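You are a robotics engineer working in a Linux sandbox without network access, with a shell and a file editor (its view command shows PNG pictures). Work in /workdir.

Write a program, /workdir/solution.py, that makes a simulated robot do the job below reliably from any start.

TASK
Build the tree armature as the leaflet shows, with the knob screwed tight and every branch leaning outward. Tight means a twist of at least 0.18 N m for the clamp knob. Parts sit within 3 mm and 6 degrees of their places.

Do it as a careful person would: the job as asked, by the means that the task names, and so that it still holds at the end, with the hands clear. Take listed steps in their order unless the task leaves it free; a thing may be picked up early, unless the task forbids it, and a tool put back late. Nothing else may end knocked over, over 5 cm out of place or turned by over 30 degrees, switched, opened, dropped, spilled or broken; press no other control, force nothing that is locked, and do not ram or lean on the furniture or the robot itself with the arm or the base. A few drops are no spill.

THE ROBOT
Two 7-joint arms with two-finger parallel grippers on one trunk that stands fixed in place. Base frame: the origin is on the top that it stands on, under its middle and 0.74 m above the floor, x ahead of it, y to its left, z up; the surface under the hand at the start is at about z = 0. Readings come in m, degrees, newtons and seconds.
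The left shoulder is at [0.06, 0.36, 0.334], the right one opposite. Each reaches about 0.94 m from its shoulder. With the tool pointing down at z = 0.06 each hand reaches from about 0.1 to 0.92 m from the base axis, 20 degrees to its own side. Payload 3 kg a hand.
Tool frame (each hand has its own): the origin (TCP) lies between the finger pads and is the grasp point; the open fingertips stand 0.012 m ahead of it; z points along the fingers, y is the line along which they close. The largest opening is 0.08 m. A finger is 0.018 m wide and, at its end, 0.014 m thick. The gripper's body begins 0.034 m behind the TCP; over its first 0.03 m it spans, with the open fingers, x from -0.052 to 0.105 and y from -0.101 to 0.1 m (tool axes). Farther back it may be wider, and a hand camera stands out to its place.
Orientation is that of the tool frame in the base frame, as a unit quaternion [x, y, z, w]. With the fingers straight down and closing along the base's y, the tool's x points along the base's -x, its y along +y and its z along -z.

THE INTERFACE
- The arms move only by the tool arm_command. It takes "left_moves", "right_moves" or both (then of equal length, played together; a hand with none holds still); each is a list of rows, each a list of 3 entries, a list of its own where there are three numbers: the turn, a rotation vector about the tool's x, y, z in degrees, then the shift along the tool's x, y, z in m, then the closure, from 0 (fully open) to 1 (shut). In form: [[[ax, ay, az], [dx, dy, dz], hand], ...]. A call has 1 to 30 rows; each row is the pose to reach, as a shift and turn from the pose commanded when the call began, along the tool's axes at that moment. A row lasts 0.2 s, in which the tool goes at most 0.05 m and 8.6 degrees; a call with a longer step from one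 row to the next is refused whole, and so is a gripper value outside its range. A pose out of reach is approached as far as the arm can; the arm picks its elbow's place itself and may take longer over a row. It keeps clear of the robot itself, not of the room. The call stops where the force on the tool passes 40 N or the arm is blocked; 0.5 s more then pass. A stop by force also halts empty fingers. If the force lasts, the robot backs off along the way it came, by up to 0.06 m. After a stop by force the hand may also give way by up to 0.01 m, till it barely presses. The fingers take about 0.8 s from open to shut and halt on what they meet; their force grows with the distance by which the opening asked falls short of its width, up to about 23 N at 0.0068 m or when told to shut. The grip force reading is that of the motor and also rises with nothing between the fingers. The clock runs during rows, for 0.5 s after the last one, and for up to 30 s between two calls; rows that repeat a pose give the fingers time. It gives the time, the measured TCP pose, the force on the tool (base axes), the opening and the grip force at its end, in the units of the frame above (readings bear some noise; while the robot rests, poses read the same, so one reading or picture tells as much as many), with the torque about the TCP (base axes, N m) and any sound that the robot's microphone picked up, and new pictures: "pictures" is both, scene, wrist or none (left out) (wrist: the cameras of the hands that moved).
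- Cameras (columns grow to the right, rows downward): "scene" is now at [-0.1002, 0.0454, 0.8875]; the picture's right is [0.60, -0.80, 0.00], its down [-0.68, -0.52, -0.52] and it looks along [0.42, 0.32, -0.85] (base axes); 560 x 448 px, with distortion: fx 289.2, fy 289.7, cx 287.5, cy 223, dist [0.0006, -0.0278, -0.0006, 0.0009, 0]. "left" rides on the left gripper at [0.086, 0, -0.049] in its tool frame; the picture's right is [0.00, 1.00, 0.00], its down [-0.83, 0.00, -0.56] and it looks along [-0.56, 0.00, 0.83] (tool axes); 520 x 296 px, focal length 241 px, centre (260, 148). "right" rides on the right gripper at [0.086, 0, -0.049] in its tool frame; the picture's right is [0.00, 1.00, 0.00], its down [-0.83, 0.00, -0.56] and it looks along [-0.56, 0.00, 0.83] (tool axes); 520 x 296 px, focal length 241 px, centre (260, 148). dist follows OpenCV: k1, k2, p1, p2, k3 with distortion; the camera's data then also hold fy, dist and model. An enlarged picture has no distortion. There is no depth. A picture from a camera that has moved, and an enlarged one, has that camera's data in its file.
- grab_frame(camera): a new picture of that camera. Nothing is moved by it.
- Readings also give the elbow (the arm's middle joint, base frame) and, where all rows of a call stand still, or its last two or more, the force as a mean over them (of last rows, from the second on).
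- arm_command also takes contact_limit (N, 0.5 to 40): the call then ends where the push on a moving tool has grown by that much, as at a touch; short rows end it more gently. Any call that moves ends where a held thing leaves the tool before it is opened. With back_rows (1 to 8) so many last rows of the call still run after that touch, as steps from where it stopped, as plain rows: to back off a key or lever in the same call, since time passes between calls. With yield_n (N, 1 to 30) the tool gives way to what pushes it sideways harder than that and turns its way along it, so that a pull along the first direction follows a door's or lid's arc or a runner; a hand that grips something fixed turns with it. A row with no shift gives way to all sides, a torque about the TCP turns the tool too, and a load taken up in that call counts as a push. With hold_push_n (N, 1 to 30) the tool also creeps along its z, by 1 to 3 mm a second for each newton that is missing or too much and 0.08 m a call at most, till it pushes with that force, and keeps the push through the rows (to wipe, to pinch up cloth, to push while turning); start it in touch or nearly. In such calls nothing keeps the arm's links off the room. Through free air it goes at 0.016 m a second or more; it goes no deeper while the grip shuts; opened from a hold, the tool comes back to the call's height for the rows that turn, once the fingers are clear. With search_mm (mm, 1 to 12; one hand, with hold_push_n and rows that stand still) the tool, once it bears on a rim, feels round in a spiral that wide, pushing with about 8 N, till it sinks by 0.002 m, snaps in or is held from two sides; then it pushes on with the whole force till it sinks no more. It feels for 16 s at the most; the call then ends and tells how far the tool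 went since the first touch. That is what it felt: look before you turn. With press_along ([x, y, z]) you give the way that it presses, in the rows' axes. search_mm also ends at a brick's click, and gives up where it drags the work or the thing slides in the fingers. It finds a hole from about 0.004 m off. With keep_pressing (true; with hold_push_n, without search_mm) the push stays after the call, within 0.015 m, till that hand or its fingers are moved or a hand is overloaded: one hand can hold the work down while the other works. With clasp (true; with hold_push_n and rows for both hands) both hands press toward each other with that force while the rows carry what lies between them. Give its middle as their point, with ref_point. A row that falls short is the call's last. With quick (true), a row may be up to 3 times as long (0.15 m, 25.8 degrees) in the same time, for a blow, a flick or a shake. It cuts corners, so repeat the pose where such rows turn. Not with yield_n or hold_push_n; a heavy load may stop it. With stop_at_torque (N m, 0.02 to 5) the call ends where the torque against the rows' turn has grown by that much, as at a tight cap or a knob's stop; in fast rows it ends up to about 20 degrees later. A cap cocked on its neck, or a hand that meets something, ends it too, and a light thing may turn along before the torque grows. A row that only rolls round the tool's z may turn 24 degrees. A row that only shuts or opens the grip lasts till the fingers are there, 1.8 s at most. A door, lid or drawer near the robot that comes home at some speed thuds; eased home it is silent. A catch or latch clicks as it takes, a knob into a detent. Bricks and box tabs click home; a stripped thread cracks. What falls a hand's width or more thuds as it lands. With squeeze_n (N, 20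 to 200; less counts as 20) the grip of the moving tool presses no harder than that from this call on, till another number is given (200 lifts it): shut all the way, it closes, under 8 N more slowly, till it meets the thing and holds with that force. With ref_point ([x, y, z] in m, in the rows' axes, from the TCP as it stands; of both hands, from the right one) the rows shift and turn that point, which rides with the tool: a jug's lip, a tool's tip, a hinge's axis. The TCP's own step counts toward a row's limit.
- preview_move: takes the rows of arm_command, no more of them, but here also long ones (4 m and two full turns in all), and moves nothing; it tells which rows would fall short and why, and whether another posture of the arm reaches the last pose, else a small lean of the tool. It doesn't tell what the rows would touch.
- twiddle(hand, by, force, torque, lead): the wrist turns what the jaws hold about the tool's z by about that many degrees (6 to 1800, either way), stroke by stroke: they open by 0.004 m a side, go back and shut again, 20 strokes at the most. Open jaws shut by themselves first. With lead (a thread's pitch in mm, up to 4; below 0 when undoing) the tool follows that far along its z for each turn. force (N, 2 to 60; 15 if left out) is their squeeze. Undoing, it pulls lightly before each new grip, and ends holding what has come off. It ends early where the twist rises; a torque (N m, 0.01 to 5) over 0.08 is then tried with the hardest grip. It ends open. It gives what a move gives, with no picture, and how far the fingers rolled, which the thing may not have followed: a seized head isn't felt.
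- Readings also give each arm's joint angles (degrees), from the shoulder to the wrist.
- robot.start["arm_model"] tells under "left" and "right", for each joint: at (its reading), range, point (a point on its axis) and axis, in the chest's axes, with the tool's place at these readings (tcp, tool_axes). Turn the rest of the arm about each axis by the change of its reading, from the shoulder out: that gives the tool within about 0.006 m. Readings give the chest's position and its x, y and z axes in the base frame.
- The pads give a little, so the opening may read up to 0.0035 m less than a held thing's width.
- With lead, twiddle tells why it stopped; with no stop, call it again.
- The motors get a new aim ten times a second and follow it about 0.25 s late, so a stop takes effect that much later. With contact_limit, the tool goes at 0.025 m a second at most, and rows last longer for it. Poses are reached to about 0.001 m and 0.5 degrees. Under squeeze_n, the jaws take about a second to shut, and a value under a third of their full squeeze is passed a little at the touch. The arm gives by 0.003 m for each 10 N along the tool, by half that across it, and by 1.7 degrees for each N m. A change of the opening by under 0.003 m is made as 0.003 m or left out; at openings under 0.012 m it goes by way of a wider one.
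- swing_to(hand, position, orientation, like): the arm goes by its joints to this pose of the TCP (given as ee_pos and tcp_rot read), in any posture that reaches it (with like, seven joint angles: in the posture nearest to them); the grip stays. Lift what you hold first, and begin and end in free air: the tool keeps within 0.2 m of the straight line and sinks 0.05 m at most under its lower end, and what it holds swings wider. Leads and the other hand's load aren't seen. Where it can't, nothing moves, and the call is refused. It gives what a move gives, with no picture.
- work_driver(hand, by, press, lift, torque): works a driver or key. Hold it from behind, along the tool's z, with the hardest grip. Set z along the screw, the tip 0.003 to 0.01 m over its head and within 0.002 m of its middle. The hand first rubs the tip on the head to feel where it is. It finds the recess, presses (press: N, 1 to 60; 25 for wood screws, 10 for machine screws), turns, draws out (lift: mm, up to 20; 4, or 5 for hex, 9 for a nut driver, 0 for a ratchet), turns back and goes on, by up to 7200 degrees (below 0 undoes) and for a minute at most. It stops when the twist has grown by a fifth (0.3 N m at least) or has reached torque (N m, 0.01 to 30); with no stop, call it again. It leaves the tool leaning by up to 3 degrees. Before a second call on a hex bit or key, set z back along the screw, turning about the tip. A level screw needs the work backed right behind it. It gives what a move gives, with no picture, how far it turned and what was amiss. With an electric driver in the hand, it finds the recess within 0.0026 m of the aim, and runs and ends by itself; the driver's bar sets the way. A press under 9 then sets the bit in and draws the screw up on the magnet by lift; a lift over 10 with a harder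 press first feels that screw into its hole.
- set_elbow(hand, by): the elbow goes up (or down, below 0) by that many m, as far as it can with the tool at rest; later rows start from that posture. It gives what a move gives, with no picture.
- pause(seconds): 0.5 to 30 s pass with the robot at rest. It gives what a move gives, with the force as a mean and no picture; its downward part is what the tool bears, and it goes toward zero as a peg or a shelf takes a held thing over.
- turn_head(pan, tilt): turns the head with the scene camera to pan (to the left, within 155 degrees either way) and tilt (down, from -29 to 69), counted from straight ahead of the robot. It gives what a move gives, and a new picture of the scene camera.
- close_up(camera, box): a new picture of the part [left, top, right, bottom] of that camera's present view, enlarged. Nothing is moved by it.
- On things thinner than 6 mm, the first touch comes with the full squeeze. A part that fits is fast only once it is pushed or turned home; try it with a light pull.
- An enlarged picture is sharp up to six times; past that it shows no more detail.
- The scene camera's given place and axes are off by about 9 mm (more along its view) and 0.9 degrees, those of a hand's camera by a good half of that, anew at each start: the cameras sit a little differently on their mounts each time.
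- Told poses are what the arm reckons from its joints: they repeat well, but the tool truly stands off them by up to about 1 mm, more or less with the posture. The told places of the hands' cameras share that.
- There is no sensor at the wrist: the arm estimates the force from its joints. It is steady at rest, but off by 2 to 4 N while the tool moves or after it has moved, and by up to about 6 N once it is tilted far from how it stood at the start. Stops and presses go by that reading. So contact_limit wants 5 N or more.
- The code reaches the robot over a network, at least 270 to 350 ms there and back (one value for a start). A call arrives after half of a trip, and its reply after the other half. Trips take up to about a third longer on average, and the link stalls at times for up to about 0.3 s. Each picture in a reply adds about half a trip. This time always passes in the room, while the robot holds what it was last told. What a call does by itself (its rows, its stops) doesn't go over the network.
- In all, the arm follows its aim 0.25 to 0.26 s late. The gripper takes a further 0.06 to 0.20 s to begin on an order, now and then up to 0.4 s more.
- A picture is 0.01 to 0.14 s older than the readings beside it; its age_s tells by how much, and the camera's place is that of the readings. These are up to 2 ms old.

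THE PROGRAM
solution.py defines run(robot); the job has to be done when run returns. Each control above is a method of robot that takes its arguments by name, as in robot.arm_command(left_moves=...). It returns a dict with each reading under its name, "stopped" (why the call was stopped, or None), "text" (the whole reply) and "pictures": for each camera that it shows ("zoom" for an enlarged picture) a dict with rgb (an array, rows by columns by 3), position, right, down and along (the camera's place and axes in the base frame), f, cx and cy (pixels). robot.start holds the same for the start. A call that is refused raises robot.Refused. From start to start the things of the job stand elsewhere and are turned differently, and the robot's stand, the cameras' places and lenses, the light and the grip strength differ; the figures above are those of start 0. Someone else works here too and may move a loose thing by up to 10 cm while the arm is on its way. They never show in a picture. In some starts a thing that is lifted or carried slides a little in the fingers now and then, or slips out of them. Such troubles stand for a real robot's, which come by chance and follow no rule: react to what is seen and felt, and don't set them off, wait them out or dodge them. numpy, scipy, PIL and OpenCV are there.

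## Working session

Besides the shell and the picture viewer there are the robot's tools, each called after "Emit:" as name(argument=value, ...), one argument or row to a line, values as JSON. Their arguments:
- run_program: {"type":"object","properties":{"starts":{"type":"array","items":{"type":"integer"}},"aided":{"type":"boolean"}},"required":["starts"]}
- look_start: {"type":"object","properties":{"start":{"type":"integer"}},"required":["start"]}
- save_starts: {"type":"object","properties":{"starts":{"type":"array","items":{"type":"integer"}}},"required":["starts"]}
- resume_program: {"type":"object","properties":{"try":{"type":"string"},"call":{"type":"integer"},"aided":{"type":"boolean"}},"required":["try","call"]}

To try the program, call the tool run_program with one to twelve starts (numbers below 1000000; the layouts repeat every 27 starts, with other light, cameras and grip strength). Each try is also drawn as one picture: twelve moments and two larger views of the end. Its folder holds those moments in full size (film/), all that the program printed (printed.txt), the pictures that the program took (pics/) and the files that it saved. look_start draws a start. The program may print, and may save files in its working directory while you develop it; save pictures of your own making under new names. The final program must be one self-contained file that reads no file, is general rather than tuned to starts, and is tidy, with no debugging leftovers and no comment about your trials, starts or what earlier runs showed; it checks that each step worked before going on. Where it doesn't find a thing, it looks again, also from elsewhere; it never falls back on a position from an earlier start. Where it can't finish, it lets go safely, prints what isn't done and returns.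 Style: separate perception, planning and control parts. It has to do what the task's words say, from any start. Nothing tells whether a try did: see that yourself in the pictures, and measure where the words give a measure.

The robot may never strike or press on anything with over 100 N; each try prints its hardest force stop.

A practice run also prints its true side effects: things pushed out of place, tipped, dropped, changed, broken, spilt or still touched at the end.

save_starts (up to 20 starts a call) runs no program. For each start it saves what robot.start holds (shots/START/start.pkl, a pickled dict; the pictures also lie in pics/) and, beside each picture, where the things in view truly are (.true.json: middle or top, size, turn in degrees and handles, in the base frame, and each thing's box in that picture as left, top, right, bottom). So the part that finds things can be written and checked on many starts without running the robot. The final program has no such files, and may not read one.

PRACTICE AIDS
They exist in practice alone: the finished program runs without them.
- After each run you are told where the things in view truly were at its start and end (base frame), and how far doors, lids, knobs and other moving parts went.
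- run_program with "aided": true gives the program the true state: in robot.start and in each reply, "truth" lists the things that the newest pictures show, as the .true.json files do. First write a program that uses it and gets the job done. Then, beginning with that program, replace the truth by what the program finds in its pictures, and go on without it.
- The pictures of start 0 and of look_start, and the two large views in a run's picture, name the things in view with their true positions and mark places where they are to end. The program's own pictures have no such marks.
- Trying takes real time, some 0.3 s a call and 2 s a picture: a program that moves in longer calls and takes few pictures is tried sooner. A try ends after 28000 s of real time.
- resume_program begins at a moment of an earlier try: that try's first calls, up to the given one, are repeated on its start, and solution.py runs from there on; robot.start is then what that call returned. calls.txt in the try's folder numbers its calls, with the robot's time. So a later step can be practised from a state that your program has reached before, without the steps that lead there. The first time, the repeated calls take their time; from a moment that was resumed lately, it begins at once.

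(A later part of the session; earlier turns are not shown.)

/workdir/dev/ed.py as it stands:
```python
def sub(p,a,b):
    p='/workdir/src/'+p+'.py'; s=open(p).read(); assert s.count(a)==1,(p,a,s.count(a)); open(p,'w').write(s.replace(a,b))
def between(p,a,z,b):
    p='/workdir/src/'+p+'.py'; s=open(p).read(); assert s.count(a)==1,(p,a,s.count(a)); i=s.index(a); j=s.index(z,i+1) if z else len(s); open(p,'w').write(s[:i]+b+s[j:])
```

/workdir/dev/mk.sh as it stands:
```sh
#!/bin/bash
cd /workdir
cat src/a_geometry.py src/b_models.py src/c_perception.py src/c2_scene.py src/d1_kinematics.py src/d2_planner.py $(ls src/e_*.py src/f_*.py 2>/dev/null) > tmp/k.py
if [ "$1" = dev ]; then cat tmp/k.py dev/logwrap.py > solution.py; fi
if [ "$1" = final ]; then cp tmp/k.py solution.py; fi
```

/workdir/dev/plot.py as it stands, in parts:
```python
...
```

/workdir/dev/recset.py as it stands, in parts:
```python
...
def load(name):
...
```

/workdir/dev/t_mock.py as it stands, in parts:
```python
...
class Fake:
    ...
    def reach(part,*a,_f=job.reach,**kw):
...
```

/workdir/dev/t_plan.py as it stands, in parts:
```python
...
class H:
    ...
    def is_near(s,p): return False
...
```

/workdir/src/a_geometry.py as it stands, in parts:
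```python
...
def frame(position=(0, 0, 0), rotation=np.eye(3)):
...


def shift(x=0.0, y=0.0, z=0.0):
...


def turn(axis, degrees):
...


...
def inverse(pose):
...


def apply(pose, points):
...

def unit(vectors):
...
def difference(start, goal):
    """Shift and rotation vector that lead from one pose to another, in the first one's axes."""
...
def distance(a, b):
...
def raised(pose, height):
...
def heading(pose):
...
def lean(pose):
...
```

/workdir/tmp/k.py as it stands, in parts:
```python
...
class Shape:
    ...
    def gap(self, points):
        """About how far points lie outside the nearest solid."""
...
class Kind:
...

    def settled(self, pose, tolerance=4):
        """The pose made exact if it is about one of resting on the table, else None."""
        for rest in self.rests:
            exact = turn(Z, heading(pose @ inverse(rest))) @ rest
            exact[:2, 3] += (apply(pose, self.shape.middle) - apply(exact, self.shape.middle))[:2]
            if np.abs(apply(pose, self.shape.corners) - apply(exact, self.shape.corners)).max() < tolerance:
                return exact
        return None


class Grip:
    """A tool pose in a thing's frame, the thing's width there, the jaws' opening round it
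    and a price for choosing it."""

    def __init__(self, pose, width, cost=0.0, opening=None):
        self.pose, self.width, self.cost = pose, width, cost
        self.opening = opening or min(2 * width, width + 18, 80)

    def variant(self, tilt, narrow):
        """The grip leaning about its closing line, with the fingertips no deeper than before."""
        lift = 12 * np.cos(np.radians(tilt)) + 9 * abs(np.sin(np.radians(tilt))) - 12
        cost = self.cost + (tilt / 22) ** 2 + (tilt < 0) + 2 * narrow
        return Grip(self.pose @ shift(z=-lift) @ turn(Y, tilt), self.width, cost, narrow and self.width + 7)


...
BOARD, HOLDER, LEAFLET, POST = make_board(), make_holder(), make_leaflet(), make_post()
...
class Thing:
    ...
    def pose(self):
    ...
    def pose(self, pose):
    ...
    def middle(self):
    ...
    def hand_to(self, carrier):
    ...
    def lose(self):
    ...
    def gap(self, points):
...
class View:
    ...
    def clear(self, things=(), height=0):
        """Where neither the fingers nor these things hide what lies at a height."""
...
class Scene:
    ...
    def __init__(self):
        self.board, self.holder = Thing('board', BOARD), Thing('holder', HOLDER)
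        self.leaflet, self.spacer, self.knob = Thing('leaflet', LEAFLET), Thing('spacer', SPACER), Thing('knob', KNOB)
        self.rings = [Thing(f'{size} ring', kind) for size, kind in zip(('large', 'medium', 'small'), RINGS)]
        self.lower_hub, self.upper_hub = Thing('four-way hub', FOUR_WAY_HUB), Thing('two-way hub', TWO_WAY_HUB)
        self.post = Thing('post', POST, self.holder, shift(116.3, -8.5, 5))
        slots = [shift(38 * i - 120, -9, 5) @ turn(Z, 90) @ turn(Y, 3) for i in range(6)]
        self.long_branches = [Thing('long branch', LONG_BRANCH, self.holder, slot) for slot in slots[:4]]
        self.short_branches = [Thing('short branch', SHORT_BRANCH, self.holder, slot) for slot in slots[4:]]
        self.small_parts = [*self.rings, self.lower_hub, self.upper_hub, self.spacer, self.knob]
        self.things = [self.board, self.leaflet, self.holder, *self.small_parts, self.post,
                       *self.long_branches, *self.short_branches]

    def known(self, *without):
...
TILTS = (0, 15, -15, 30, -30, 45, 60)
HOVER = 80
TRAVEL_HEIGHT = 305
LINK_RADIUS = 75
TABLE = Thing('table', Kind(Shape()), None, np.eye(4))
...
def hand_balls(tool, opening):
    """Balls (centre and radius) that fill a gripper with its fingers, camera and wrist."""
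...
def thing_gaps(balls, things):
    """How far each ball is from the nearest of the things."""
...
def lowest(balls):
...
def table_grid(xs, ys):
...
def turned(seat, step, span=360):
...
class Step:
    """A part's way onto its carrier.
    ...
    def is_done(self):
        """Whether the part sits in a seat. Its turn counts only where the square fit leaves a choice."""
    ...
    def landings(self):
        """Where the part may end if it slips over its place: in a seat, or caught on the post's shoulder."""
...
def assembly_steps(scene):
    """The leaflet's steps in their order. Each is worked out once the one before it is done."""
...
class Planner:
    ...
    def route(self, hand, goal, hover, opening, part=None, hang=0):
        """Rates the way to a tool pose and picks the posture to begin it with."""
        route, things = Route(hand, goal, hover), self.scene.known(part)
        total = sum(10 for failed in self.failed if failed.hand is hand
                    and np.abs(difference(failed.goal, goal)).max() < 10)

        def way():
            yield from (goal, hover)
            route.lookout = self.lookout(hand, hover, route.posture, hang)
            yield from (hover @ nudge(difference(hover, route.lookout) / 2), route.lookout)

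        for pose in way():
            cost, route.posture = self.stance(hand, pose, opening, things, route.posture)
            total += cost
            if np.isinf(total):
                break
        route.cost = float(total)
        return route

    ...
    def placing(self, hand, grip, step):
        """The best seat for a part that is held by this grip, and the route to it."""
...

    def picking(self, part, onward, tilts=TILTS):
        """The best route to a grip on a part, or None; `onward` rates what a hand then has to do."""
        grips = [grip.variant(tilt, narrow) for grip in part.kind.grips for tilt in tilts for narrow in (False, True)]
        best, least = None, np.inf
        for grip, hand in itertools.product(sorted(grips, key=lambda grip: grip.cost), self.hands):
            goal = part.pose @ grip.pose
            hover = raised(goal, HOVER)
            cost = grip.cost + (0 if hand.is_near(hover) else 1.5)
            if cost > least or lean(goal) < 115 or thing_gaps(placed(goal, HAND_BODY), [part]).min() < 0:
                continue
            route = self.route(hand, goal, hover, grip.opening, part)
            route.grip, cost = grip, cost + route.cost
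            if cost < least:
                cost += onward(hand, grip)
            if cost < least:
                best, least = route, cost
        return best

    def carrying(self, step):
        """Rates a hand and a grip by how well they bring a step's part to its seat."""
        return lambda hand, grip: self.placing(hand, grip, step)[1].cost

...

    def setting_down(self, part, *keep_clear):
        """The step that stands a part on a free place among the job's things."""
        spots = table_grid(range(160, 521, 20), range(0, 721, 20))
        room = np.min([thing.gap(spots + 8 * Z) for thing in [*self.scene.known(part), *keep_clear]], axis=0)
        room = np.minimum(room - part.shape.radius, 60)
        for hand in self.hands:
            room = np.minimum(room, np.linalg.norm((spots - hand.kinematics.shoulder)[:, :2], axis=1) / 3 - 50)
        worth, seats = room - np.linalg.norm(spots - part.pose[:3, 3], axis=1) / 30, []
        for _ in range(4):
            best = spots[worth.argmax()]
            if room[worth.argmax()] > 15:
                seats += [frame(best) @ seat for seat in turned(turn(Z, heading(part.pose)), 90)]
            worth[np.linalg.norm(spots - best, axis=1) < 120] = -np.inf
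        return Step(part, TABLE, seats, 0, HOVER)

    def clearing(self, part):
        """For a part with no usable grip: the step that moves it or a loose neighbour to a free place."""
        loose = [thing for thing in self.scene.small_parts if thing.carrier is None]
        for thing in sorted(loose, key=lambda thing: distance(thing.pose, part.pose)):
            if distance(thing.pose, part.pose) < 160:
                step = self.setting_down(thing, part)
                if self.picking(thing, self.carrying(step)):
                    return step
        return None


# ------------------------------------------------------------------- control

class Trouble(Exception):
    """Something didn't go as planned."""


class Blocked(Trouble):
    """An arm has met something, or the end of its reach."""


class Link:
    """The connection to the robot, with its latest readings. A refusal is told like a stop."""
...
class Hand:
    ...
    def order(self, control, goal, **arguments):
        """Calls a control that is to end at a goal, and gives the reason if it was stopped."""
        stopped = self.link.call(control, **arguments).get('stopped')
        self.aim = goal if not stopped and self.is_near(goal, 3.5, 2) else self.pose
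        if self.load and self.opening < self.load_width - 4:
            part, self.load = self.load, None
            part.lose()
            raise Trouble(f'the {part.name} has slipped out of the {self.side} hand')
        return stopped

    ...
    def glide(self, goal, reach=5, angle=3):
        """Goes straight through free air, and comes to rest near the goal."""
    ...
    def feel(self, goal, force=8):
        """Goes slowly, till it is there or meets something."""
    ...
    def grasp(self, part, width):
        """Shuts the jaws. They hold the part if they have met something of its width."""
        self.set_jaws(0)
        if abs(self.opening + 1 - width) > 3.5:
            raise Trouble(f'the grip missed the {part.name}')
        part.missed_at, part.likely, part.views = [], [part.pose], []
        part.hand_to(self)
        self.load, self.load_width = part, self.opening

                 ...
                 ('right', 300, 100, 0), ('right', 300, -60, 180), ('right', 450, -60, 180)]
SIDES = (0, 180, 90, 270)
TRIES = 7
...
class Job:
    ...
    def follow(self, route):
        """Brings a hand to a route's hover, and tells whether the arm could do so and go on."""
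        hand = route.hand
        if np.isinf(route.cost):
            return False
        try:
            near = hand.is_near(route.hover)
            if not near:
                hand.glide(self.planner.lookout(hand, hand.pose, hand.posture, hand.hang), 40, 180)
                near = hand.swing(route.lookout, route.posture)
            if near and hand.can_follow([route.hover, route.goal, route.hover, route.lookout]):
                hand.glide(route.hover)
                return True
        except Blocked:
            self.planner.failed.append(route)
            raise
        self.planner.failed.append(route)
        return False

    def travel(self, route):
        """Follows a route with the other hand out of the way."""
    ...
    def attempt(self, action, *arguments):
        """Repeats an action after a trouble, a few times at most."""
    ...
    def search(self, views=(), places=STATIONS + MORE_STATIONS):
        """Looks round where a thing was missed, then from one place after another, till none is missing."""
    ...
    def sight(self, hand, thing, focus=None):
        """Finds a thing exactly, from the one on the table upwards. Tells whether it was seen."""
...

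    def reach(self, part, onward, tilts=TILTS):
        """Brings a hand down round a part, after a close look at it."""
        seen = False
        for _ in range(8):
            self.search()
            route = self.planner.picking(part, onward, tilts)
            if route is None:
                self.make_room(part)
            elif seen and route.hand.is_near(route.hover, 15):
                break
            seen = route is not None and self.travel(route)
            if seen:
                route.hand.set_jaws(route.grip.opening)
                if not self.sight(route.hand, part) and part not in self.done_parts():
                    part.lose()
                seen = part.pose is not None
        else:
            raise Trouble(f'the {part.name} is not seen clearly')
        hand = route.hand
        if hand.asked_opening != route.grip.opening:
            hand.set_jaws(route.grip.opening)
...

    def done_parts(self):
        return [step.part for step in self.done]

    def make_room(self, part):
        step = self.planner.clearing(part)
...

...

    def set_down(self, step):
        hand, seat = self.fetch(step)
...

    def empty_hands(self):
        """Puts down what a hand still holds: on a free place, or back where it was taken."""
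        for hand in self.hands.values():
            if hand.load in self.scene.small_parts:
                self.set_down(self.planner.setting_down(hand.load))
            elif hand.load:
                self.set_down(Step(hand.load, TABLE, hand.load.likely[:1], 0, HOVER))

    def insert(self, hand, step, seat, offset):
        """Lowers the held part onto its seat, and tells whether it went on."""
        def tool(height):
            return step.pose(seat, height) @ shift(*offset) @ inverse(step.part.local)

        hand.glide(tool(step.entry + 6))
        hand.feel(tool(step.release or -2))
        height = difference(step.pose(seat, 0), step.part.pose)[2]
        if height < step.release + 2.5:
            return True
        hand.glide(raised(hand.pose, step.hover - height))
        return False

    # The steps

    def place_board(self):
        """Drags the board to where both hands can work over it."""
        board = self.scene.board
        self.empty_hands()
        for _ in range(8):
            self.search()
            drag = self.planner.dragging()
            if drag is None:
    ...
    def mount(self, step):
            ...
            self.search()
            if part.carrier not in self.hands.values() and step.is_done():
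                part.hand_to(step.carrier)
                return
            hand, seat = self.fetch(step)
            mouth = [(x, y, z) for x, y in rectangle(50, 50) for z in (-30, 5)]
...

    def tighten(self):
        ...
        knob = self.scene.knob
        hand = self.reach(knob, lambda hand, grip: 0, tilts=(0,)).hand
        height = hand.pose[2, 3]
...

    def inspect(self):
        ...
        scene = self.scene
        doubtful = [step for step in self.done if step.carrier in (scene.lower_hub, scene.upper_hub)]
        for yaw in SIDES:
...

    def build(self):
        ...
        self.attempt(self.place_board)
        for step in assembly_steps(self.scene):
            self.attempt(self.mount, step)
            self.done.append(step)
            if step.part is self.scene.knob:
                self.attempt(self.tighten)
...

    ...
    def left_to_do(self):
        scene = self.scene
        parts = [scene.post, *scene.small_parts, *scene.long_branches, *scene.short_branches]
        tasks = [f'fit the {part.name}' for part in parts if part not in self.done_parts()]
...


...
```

View /workdir/tmp/m.png

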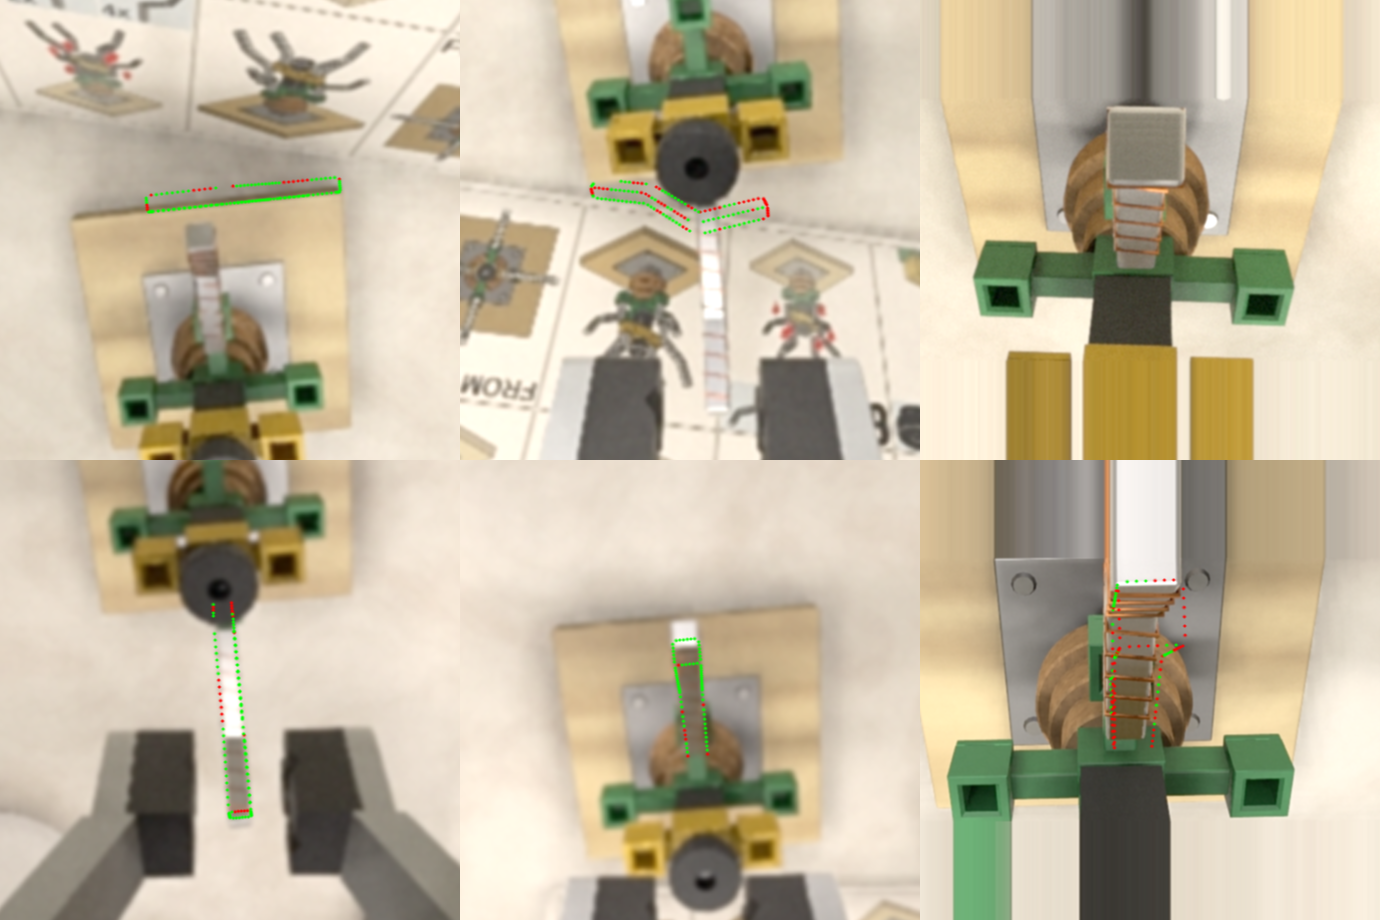

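```bash
cd /workdir/dev; python - <<'E'
from ed import *
b='b_models'; p='d2_planner'; j='f_job'; e='e_control'
between(b,'    def settled(self','class Grip:','''    def resting(self, pose):
        """The pose of resting on the table that is nearest to a pose."""
        rests = [rest @ turn(Z, angle) for rest in self.rests for angle in range(0, 360, self.symmetry or 360)]
        rest = max(rests, key=lambda rest: rest[2, :3] @ pose[2, :3])
        rest = turn(Z, heading(pose @ inverse(rest))) @ rest
        return shift(*(apply(pose, self.shape.middle) - apply(rest, self.shape.middle))[:2]) @ rest

    def settled(self, pose, tolerance=4):
        """The pose made exact if it is about one of resting on the table, else None."""
        rest, corners = self.resting(pose), self.shape.corners
        return rest if np.abs(apply(pose, corners) - apply(rest, corners)).max() < tolerance else None


''')
sub(p,"HOVER = 80\n","HOVER = 80\nCOST_LIMIT = 30\n")
sub(p,"total = sum(10 for failed","total = sum(COST_LIMIT for failed")
between(p,'    def picking(','    def carrying(','''    def is_clear(self, goal, hover, opening):
        """Whether a hand can go straight from a hover to a goal without brushing anything."""
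        balls = hand_balls(goal, opening)
        rise = np.r_[hover[:3, 3] - goal[:3, 3], 0]
        swept = np.vstack([balls + share * rise for share in (0, 0.12, 0.25, 0.4, 0.6)])
        return lowest(balls) > 1 and thing_gaps(swept, self.scene.known()).min() > -1

    def picking(self, part, onward=None, tilts=TILTS, least=COST_LIMIT):
        """The best route to a grip on a part, or None; `onward` rates what a hand then has to do."""
        grips = [grip.variant(tilt, narrow) for grip in part.kind.grips for tilt in tilts for narrow in (False, True)]
        best = None
        for grip in sorted(grips, key=lambda grip: grip.cost):
            goal = part.pose @ grip.pose
            hover = frame(HOVER * unit(Z - goal[2, 1] * goal[:3, 1])) @ goal
            if grip.cost > least or lean(goal) < 115 or not self.is_clear(goal, hover, grip.opening):
                continue
            for hand in self.hands:
                route = self.route(hand, goal, hover, grip.opening, part)
                route.grip = grip
                cost = grip.cost + route.cost + 10 * goal[2, 1] ** 2 + 1.5 * (not hand.is_near(hover))
                if cost < least and onward:
                    cost += onward(hand, grip)
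                if cost < least:
                    best, least = route, cost
        return best

    def delivering(self, step):
        """The best seat for a step's part as it is held now, and the route to it."""
        hand = step.part.carrier
        return self.placing(hand, Grip(inverse(step.part.local), hand.opening), step)

''')
between(p,'    def setting_down(',None,'''    def setting_down(self, part, *keep_clear):
        """The step that puts a part on a free place among the job's things."""
        spots = table_grid(range(160, 521, 20), range(0, 721, 20))
        room = np.min([thing.gap(spots + 8 * Z) for thing in [*self.scene.known(part), *keep_clear]], axis=0)
        room = np.minimum(room - part.shape.radius, 60)
        for hand in self.hands:
            room = np.minimum(room, np.linalg.norm((spots - hand.kinematics.shoulder)[:, :2], axis=1) / 3 - 50)
        rest = shift(*-part.middle[:2]) @ part.kind.resting(part.pose)
        worth, seats = room - np.linalg.norm(spots - part.middle, axis=1) / 30, []
        for _ in range(4):
            best = spots[worth.argmax()]
            if room[worth.argmax()] > 10:
                seats += [frame(best) @ seat for seat in turned(rest, 90 if lean(rest) < 45 else 45)]
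            worth[np.linalg.norm(spots - best, axis=1) < 120] = -np.inf
        return Step(part, TABLE, seats, 0, HOVER)

    def relaying(self, part, onward):
        """The step that lays a part down anew, such that it can then be gripped for its way onward."""
        for least in (18, COST_LIMIT) if self.picking(part) else ():
            for seat in self.setting_down(part).seats:
                step, pose, part.pose = Step(part, TABLE, [seat], 0, HOVER), part.pose, seat
                handy = self.picking(part, onward, least=least)
                part.pose = pose
                if handy and self.picking(part, self.carrying(step)):
                    return step
        return None

    def clearing(self, part):
        """The step that moves the nearest loose neighbour of a part to a free place."""
        loose = [thing for thing in self.scene.small_parts if thing.carrier is None and thing is not part]
        for thing in sorted(loose, key=lambda thing: distance(thing.pose, part.pose)):
            if distance(thing.pose, part.pose) < 200:
                step = self.setting_down(thing, part)
                if self.picking(thing, self.carrying(step)):
                    return step
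        return None
''')
sub(e,'''            raise Trouble(f'the grip missed''','''            part.lose()
            raise Trouble(f'the grip missed''')
sub(j,"SIDES = (0, 180, 90, 270)","SIDES = (180, 60, 300, 0, 120, 240)")
sub(j,"self.make_room(part)","self.make_room(part, onward)")
sub(j,"def reach(self, part, onward, tilts=TILTS):","def reach(self, part, onward=None, tilts=TILTS):")
sub(j,"self.reach(knob, lambda hand, grip: 0, tilts=(0,))","self.reach(knob, tilts=(0,))")
sub(j,'''                if not self.sight(route.hand, part) and part not in self.done_parts():
                    part.lose()
''','''                if not self.sight(route.hand, part):
                    self.miss(part)
''')
sub(j,'''            self.planner.failed.append(route)
            raise Trouble(f'the fingers''','''            self.planner.failed.append(route)
            self.miss(part)
            raise Trouble(f'the fingers''')
between(j,'    def make_room(','    def set_down(','''    def miss(self, part):
        """Has a part looked for anew, unless it is built in already."""
        if part not in self.done_parts():
            part.lose()

    def make_room(self, part, onward):
        """Moves a part that has no usable grip, or else a neighbour of it."""
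        step = self.planner.relaying(part, onward) if part.carrier is None and part.kind is not BOARD else None
        step = step or self.planner.clearing(part)
        if step is None:
            self.planner.failed.clear()
            self.miss(part)
            raise Trouble(f'the {part.name} is out of reach')
        self.set_down(step)

    def fetch(self, step):
        """Lifts a step's part, unless it is held already, and brings it over a seat."""
        part = step.part
        if not self.holds(part):
            self.empty_hands()
            route = self.reach(part, self.planner.carrying(step))
            route.hand.grasp(part, route.grip.width)
            part.likely += step.landings()
            route.hand.glide(raised(route.goal, HOVER))
        self.search()
        for _ in range(4):
            seat, route = self.planner.delivering(step)
            if self.travel(route):
                return route.hand, seat
        raise Trouble(f'there is no way for the {part.name} to its place')

''')
sub(j,'''    def done_parts(self):''','''    def holds(self, part):
        return part.carrier in self.hands.values()

    def done_parts(self):''')
between(j,'    def empty_hands(','    # The steps','''    def empty_hands(self):
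        """Puts down what a hand still holds: on a free place, or a rod back where it was taken."""
        for hand in self.hands.values():
            if hand.load:
                step = self.planner.setting_down(hand.load)
                if hand.load not in self.scene.small_parts:
                    step.seats += hand.load.likely[:1]
                self.set_down(step)

    def insert(self, hand, step, seat, offset):
        """Lowers the held part onto its seat, and tells whether it went on.

        Where it stops on the rim, that height tells its distance from the camera better than a picture.
        """
        def tool(height):
            return step.pose(seat, height) @ shift(*offset) @ inverse(part.local)

        part = step.part
        hand.glide(tool(step.entry + 10))
        hand.feel(tool(step.release or -4))
        height = difference(step.pose(seat, 0), part.pose)[2]
        if height < step.release + min(9, step.entry - 1):
            return True
        ray = unit(part.pose[:3, 3] - (hand.pose @ hand.camera.mount)[:3, 3])
        if 1.5 < abs(step.entry - 1 - height) < 8 and ray[2] < -0.5:
            part.pose = frame(ray / ray[2] * (step.entry - 1 - height)) @ part.pose
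        hand.glide(raised(hand.pose, step.hover - height))
        return False

''')
sub(j,'''            if part.carrier not in self.hands.values() and step.is_done():
                part.hand_to(step.carrier)
                return
''','''            if not self.holds(part) and step.is_done():
                part.hand_to(step.carrier)
                return
            if self.holds(part) and self.planner.delivering(step)[1].cost > COST_LIMIT:
                self.empty_hands()
''')
sub(j,'''        for step in assembly_steps(self.scene):
            self.attempt(self.mount, step)
            self.done.append(step)
''','''        put_off = []
        for step in itertools.chain(assembly_steps(self.scene), put_off):
            try:
                self.attempt(self.mount, step)
            except Trouble:
                if step in put_off or step.part not in self.scene.branches:
                    raise
                put_off.append(step)
                continue
            self.done.append(step)
''')
sub(j,"if step.carrier in (scene.lower_hub, scene.upper_hub)]","if step.part in scene.branches]")
sub(j,"*scene.long_branches, *scene.short_branches]","*scene.branches]")
sub('c2_scene','''        self.things = [self.board, self.leaflet, self.holder, *self.small_parts, self.post,
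                       *self.long_branches, *self.short_branches]''','''        self.branches = self.long_branches + self.short_branches
        self.things = [self.board, self.leaflet, self.holder, *self.small_parts, self.post, *self.branches]''')
E
cd ..; dev/mk.sh; cat dev/t_plan.py dev/t_mock.py | head -120
```

```text
import sys,time,pickle,os; sys.path.insert(0,'/workdir/dev'); sys.path.insert(0,'/workdir/tmp')
from logs import *
from k import *
np.set_printoptions(precision=1,suppress=True,linewidth=200)
def tool(st,h): return frame(1000*np.array(st[h+'_ee_pos']),Rotation.from_quat(st[h+'_tcp_rot']).as_matrix())
def views_of(L):
    st=L[0][2]; V=[]; cams={h:Camera(st['pictures'][h],tool(st,h)) for h in('left','right')}
    for n,kw,r in L:
        if isinstance(r,str): continue
        if 'left_ee_pos' in r: st=r
        if n=='close_up' and kw['box'][0]==0:
            h=kw['camera']; V.append(View(r['pictures']['zoom'],cams[h],tool(st,h),st[h+'_grip_width']*1000))
    return cams,V
class H:
    def __init__(s,st,side): s.side=side; s.kinematics=Kinematics(st,side)
    def is_near(s,p): return False
def scene_of(s):
    f=f'/workdir/tmp/scene{s}.pkl'; sc=Scene()
    if not os.path.exists(f):
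        L=load(f'012_start{s}'); cams,V=views_of(L); sc.calibrate(V)
        pickle.dump(({k:v for k,v in L[0][2].items() if k!='pictures'},[t.local for t in sc.things]),open(f,'wb'))
    st,loc=pickle.load(open(f,'rb'))
    for t,l in zip(sc.things,loc): t.local=l
    return st,sc
if __name__=='__main__':
  for s in sys.argv[1:]:
    t0=time.time(); st,sc=scene_of(s); hands=[H(st,h) for h in('left','right')]; pl=Planner(sc,hands)
    c,d=pl.board_shift(); p=sc.board.pose[:3,3]+d
    line=f'{int(s)%27} miss {[t.name for t in sc.missing()]} holder {heading(sc.holder.pose):.0f} cost {c:.1f} d {d[:2]} rl {np.hypot(*(p[:2]-(60,360))):.0f} rr {np.hypot(*(p[:2]-(60,-360))):.0f}'
    for t in sc.things[2:10]:
        c2,d2=pl.board_shift([t])
        if c2<c-0.5: line+=f' | -{t.name} {c2:.1f} {d2[:2]}'
    print(line,'%.1fs'%(time.time()-t0))
from plot import *
import k,draw
class Fake:
    class Refused(Exception): pass
    def __init__(s,st): s.start=dict(st); s.st=dict(st); s.n=0
    def put(s,h,p):
        s.st=dict(s.st); s.st[h+'_ee_pos']=list(p[:3,3]/1000); s.st[h+'_tcp_rot']=list(Rotation.from_matrix(p[:3,:3]).as_quat()); s.st['stopped']=None
    def arm_command(s,**kw):
        for h in('left','right'):
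            if h+'_moves' in kw:
                r=kw[h+'_moves']; assert len(r)<=30 or print('rows',len(r)) is None
                s.put(h,tool(s.st,h)@nudge(np.r_[1000*np.array(r[-1][1]),r[-1][0]])); s.st[h+'_grip_width']=max(0.08*(1-r[-1][2]),s.w/1000 if r[-1][2]==1 else 0)
        return s.st
    def swing_to(s,hand,position,orientation,like):
        s.put(hand,frame(1000*np.array(position),Rotation.from_quat(orientation).as_matrix())); s.st[hand+'_joint angles']=like; s.sw=max(getattr(s,'sw',0),abs(like[2])); return s.st
    def preview_move(s,**kw): return dict(text="")
    def set_elbow(s,**kw): return s.st
    def twiddle(s,**kw): return dict(s.st,stopped='torque asked')
ims=[]
for s in sys.argv[1:]:
    t0=time.time(); st,sc=scene_of(s); st['pictures']=pickle.load(open('/workdir/shots/3/start.pkl','rb'))['pictures']
    F=Fake(st); F.w=0; job=Job(F); job.scene.__dict__.update(sc.__dict__); job.survey=job.planner.fence_in
    k.Hand.look=lambda s,p=None:1; k.Scene.refit=lambda *a,**kw:True; k.Scene.shows=lambda *a:True
    out=[]; pl=job.planner
    def reach(part,*a,_f=job.reach,**kw):
        r=_f(part,*a,**kw); F.w=r.grip.width; out.append(' %s:%s%.0f/%.1f'%(part.name[:3],r.hand.side[0],180-lean(r.goal),r.cost)); return r
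    def fetch(step,_f=job.fetch):
        h,seat=_f(step); out.append('>%.1f'%pl.placing(h,Grip(inverse(step.part.local),h.opening),step)[1].cost)
        if step.part.kind is POST: ims.append(plot(job.scene,txt=str(int(s)%27)))
        return h,seat
    job.reach=reach; job.fetch=fetch
    try: job.build()
    except Trouble as e: out.append(' FAIL %s'%e)
    print(int(s)%27,job.scene.board.pose[:2,3],''.join(out),'%.0fs swivel %.0f'%(time.time()-t0,F.sw),flush=True)
draw.grid(ims,5)
```

```bash
cd /workdir; ls; wc -l src/*; ls dev; cat dev/mk.sh; nproc; free -g
```

```text
dev
pics
runs
shots
solution.py
src
start0
tmp
   85 src/a_geometry.py
  335 src/b_models.py
  167 src/c2_scene.py
  388 src/c_perception.py
   80 src/d1_kinematics.py
  328 src/d2_planner.py
  150 src/e_control.py
  329 src/f_job.py
 1862 total
__pycache__
calls.py
draw.py
ed.py
ex.py
fits.py
kin0.py
layouts.py
logs.py
logwrap.py
m1.py
m2.py
m3.py
meas.py
mk.sh
mont.py
mosaic.py
plans.py
plot.py
recset.py
t_conv.py
t_costs.py
t_free.py
t_id.py
t_id2.py
t_leaf.py
t_mock.py
t_plan.py
t_rec.py
t_ref.py
t_spot.py
t_support.py
tmp1.py
tmp2.py
tune.py
#!/bin/bash
cd /workdir
cat src/a_geometry.py src/b_models.py src/c_perception.py src/c2_scene.py src/d1_kinematics.py src/d2_planner.py $(ls src/e_*.py src/f_*.py 2>/dev/null) > tmp/k.py
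if [ "$1" = dev ]; then cat tmp/k.py dev/logwrap.py > solution.py; fi
if [ "$1" = final ]; then cp tmp/k.py solution.py; fi
2
               total        used        free      shared  buff/cache   available
Mem:               3           0           3           0           0           3
Swap:              0           0           0
```

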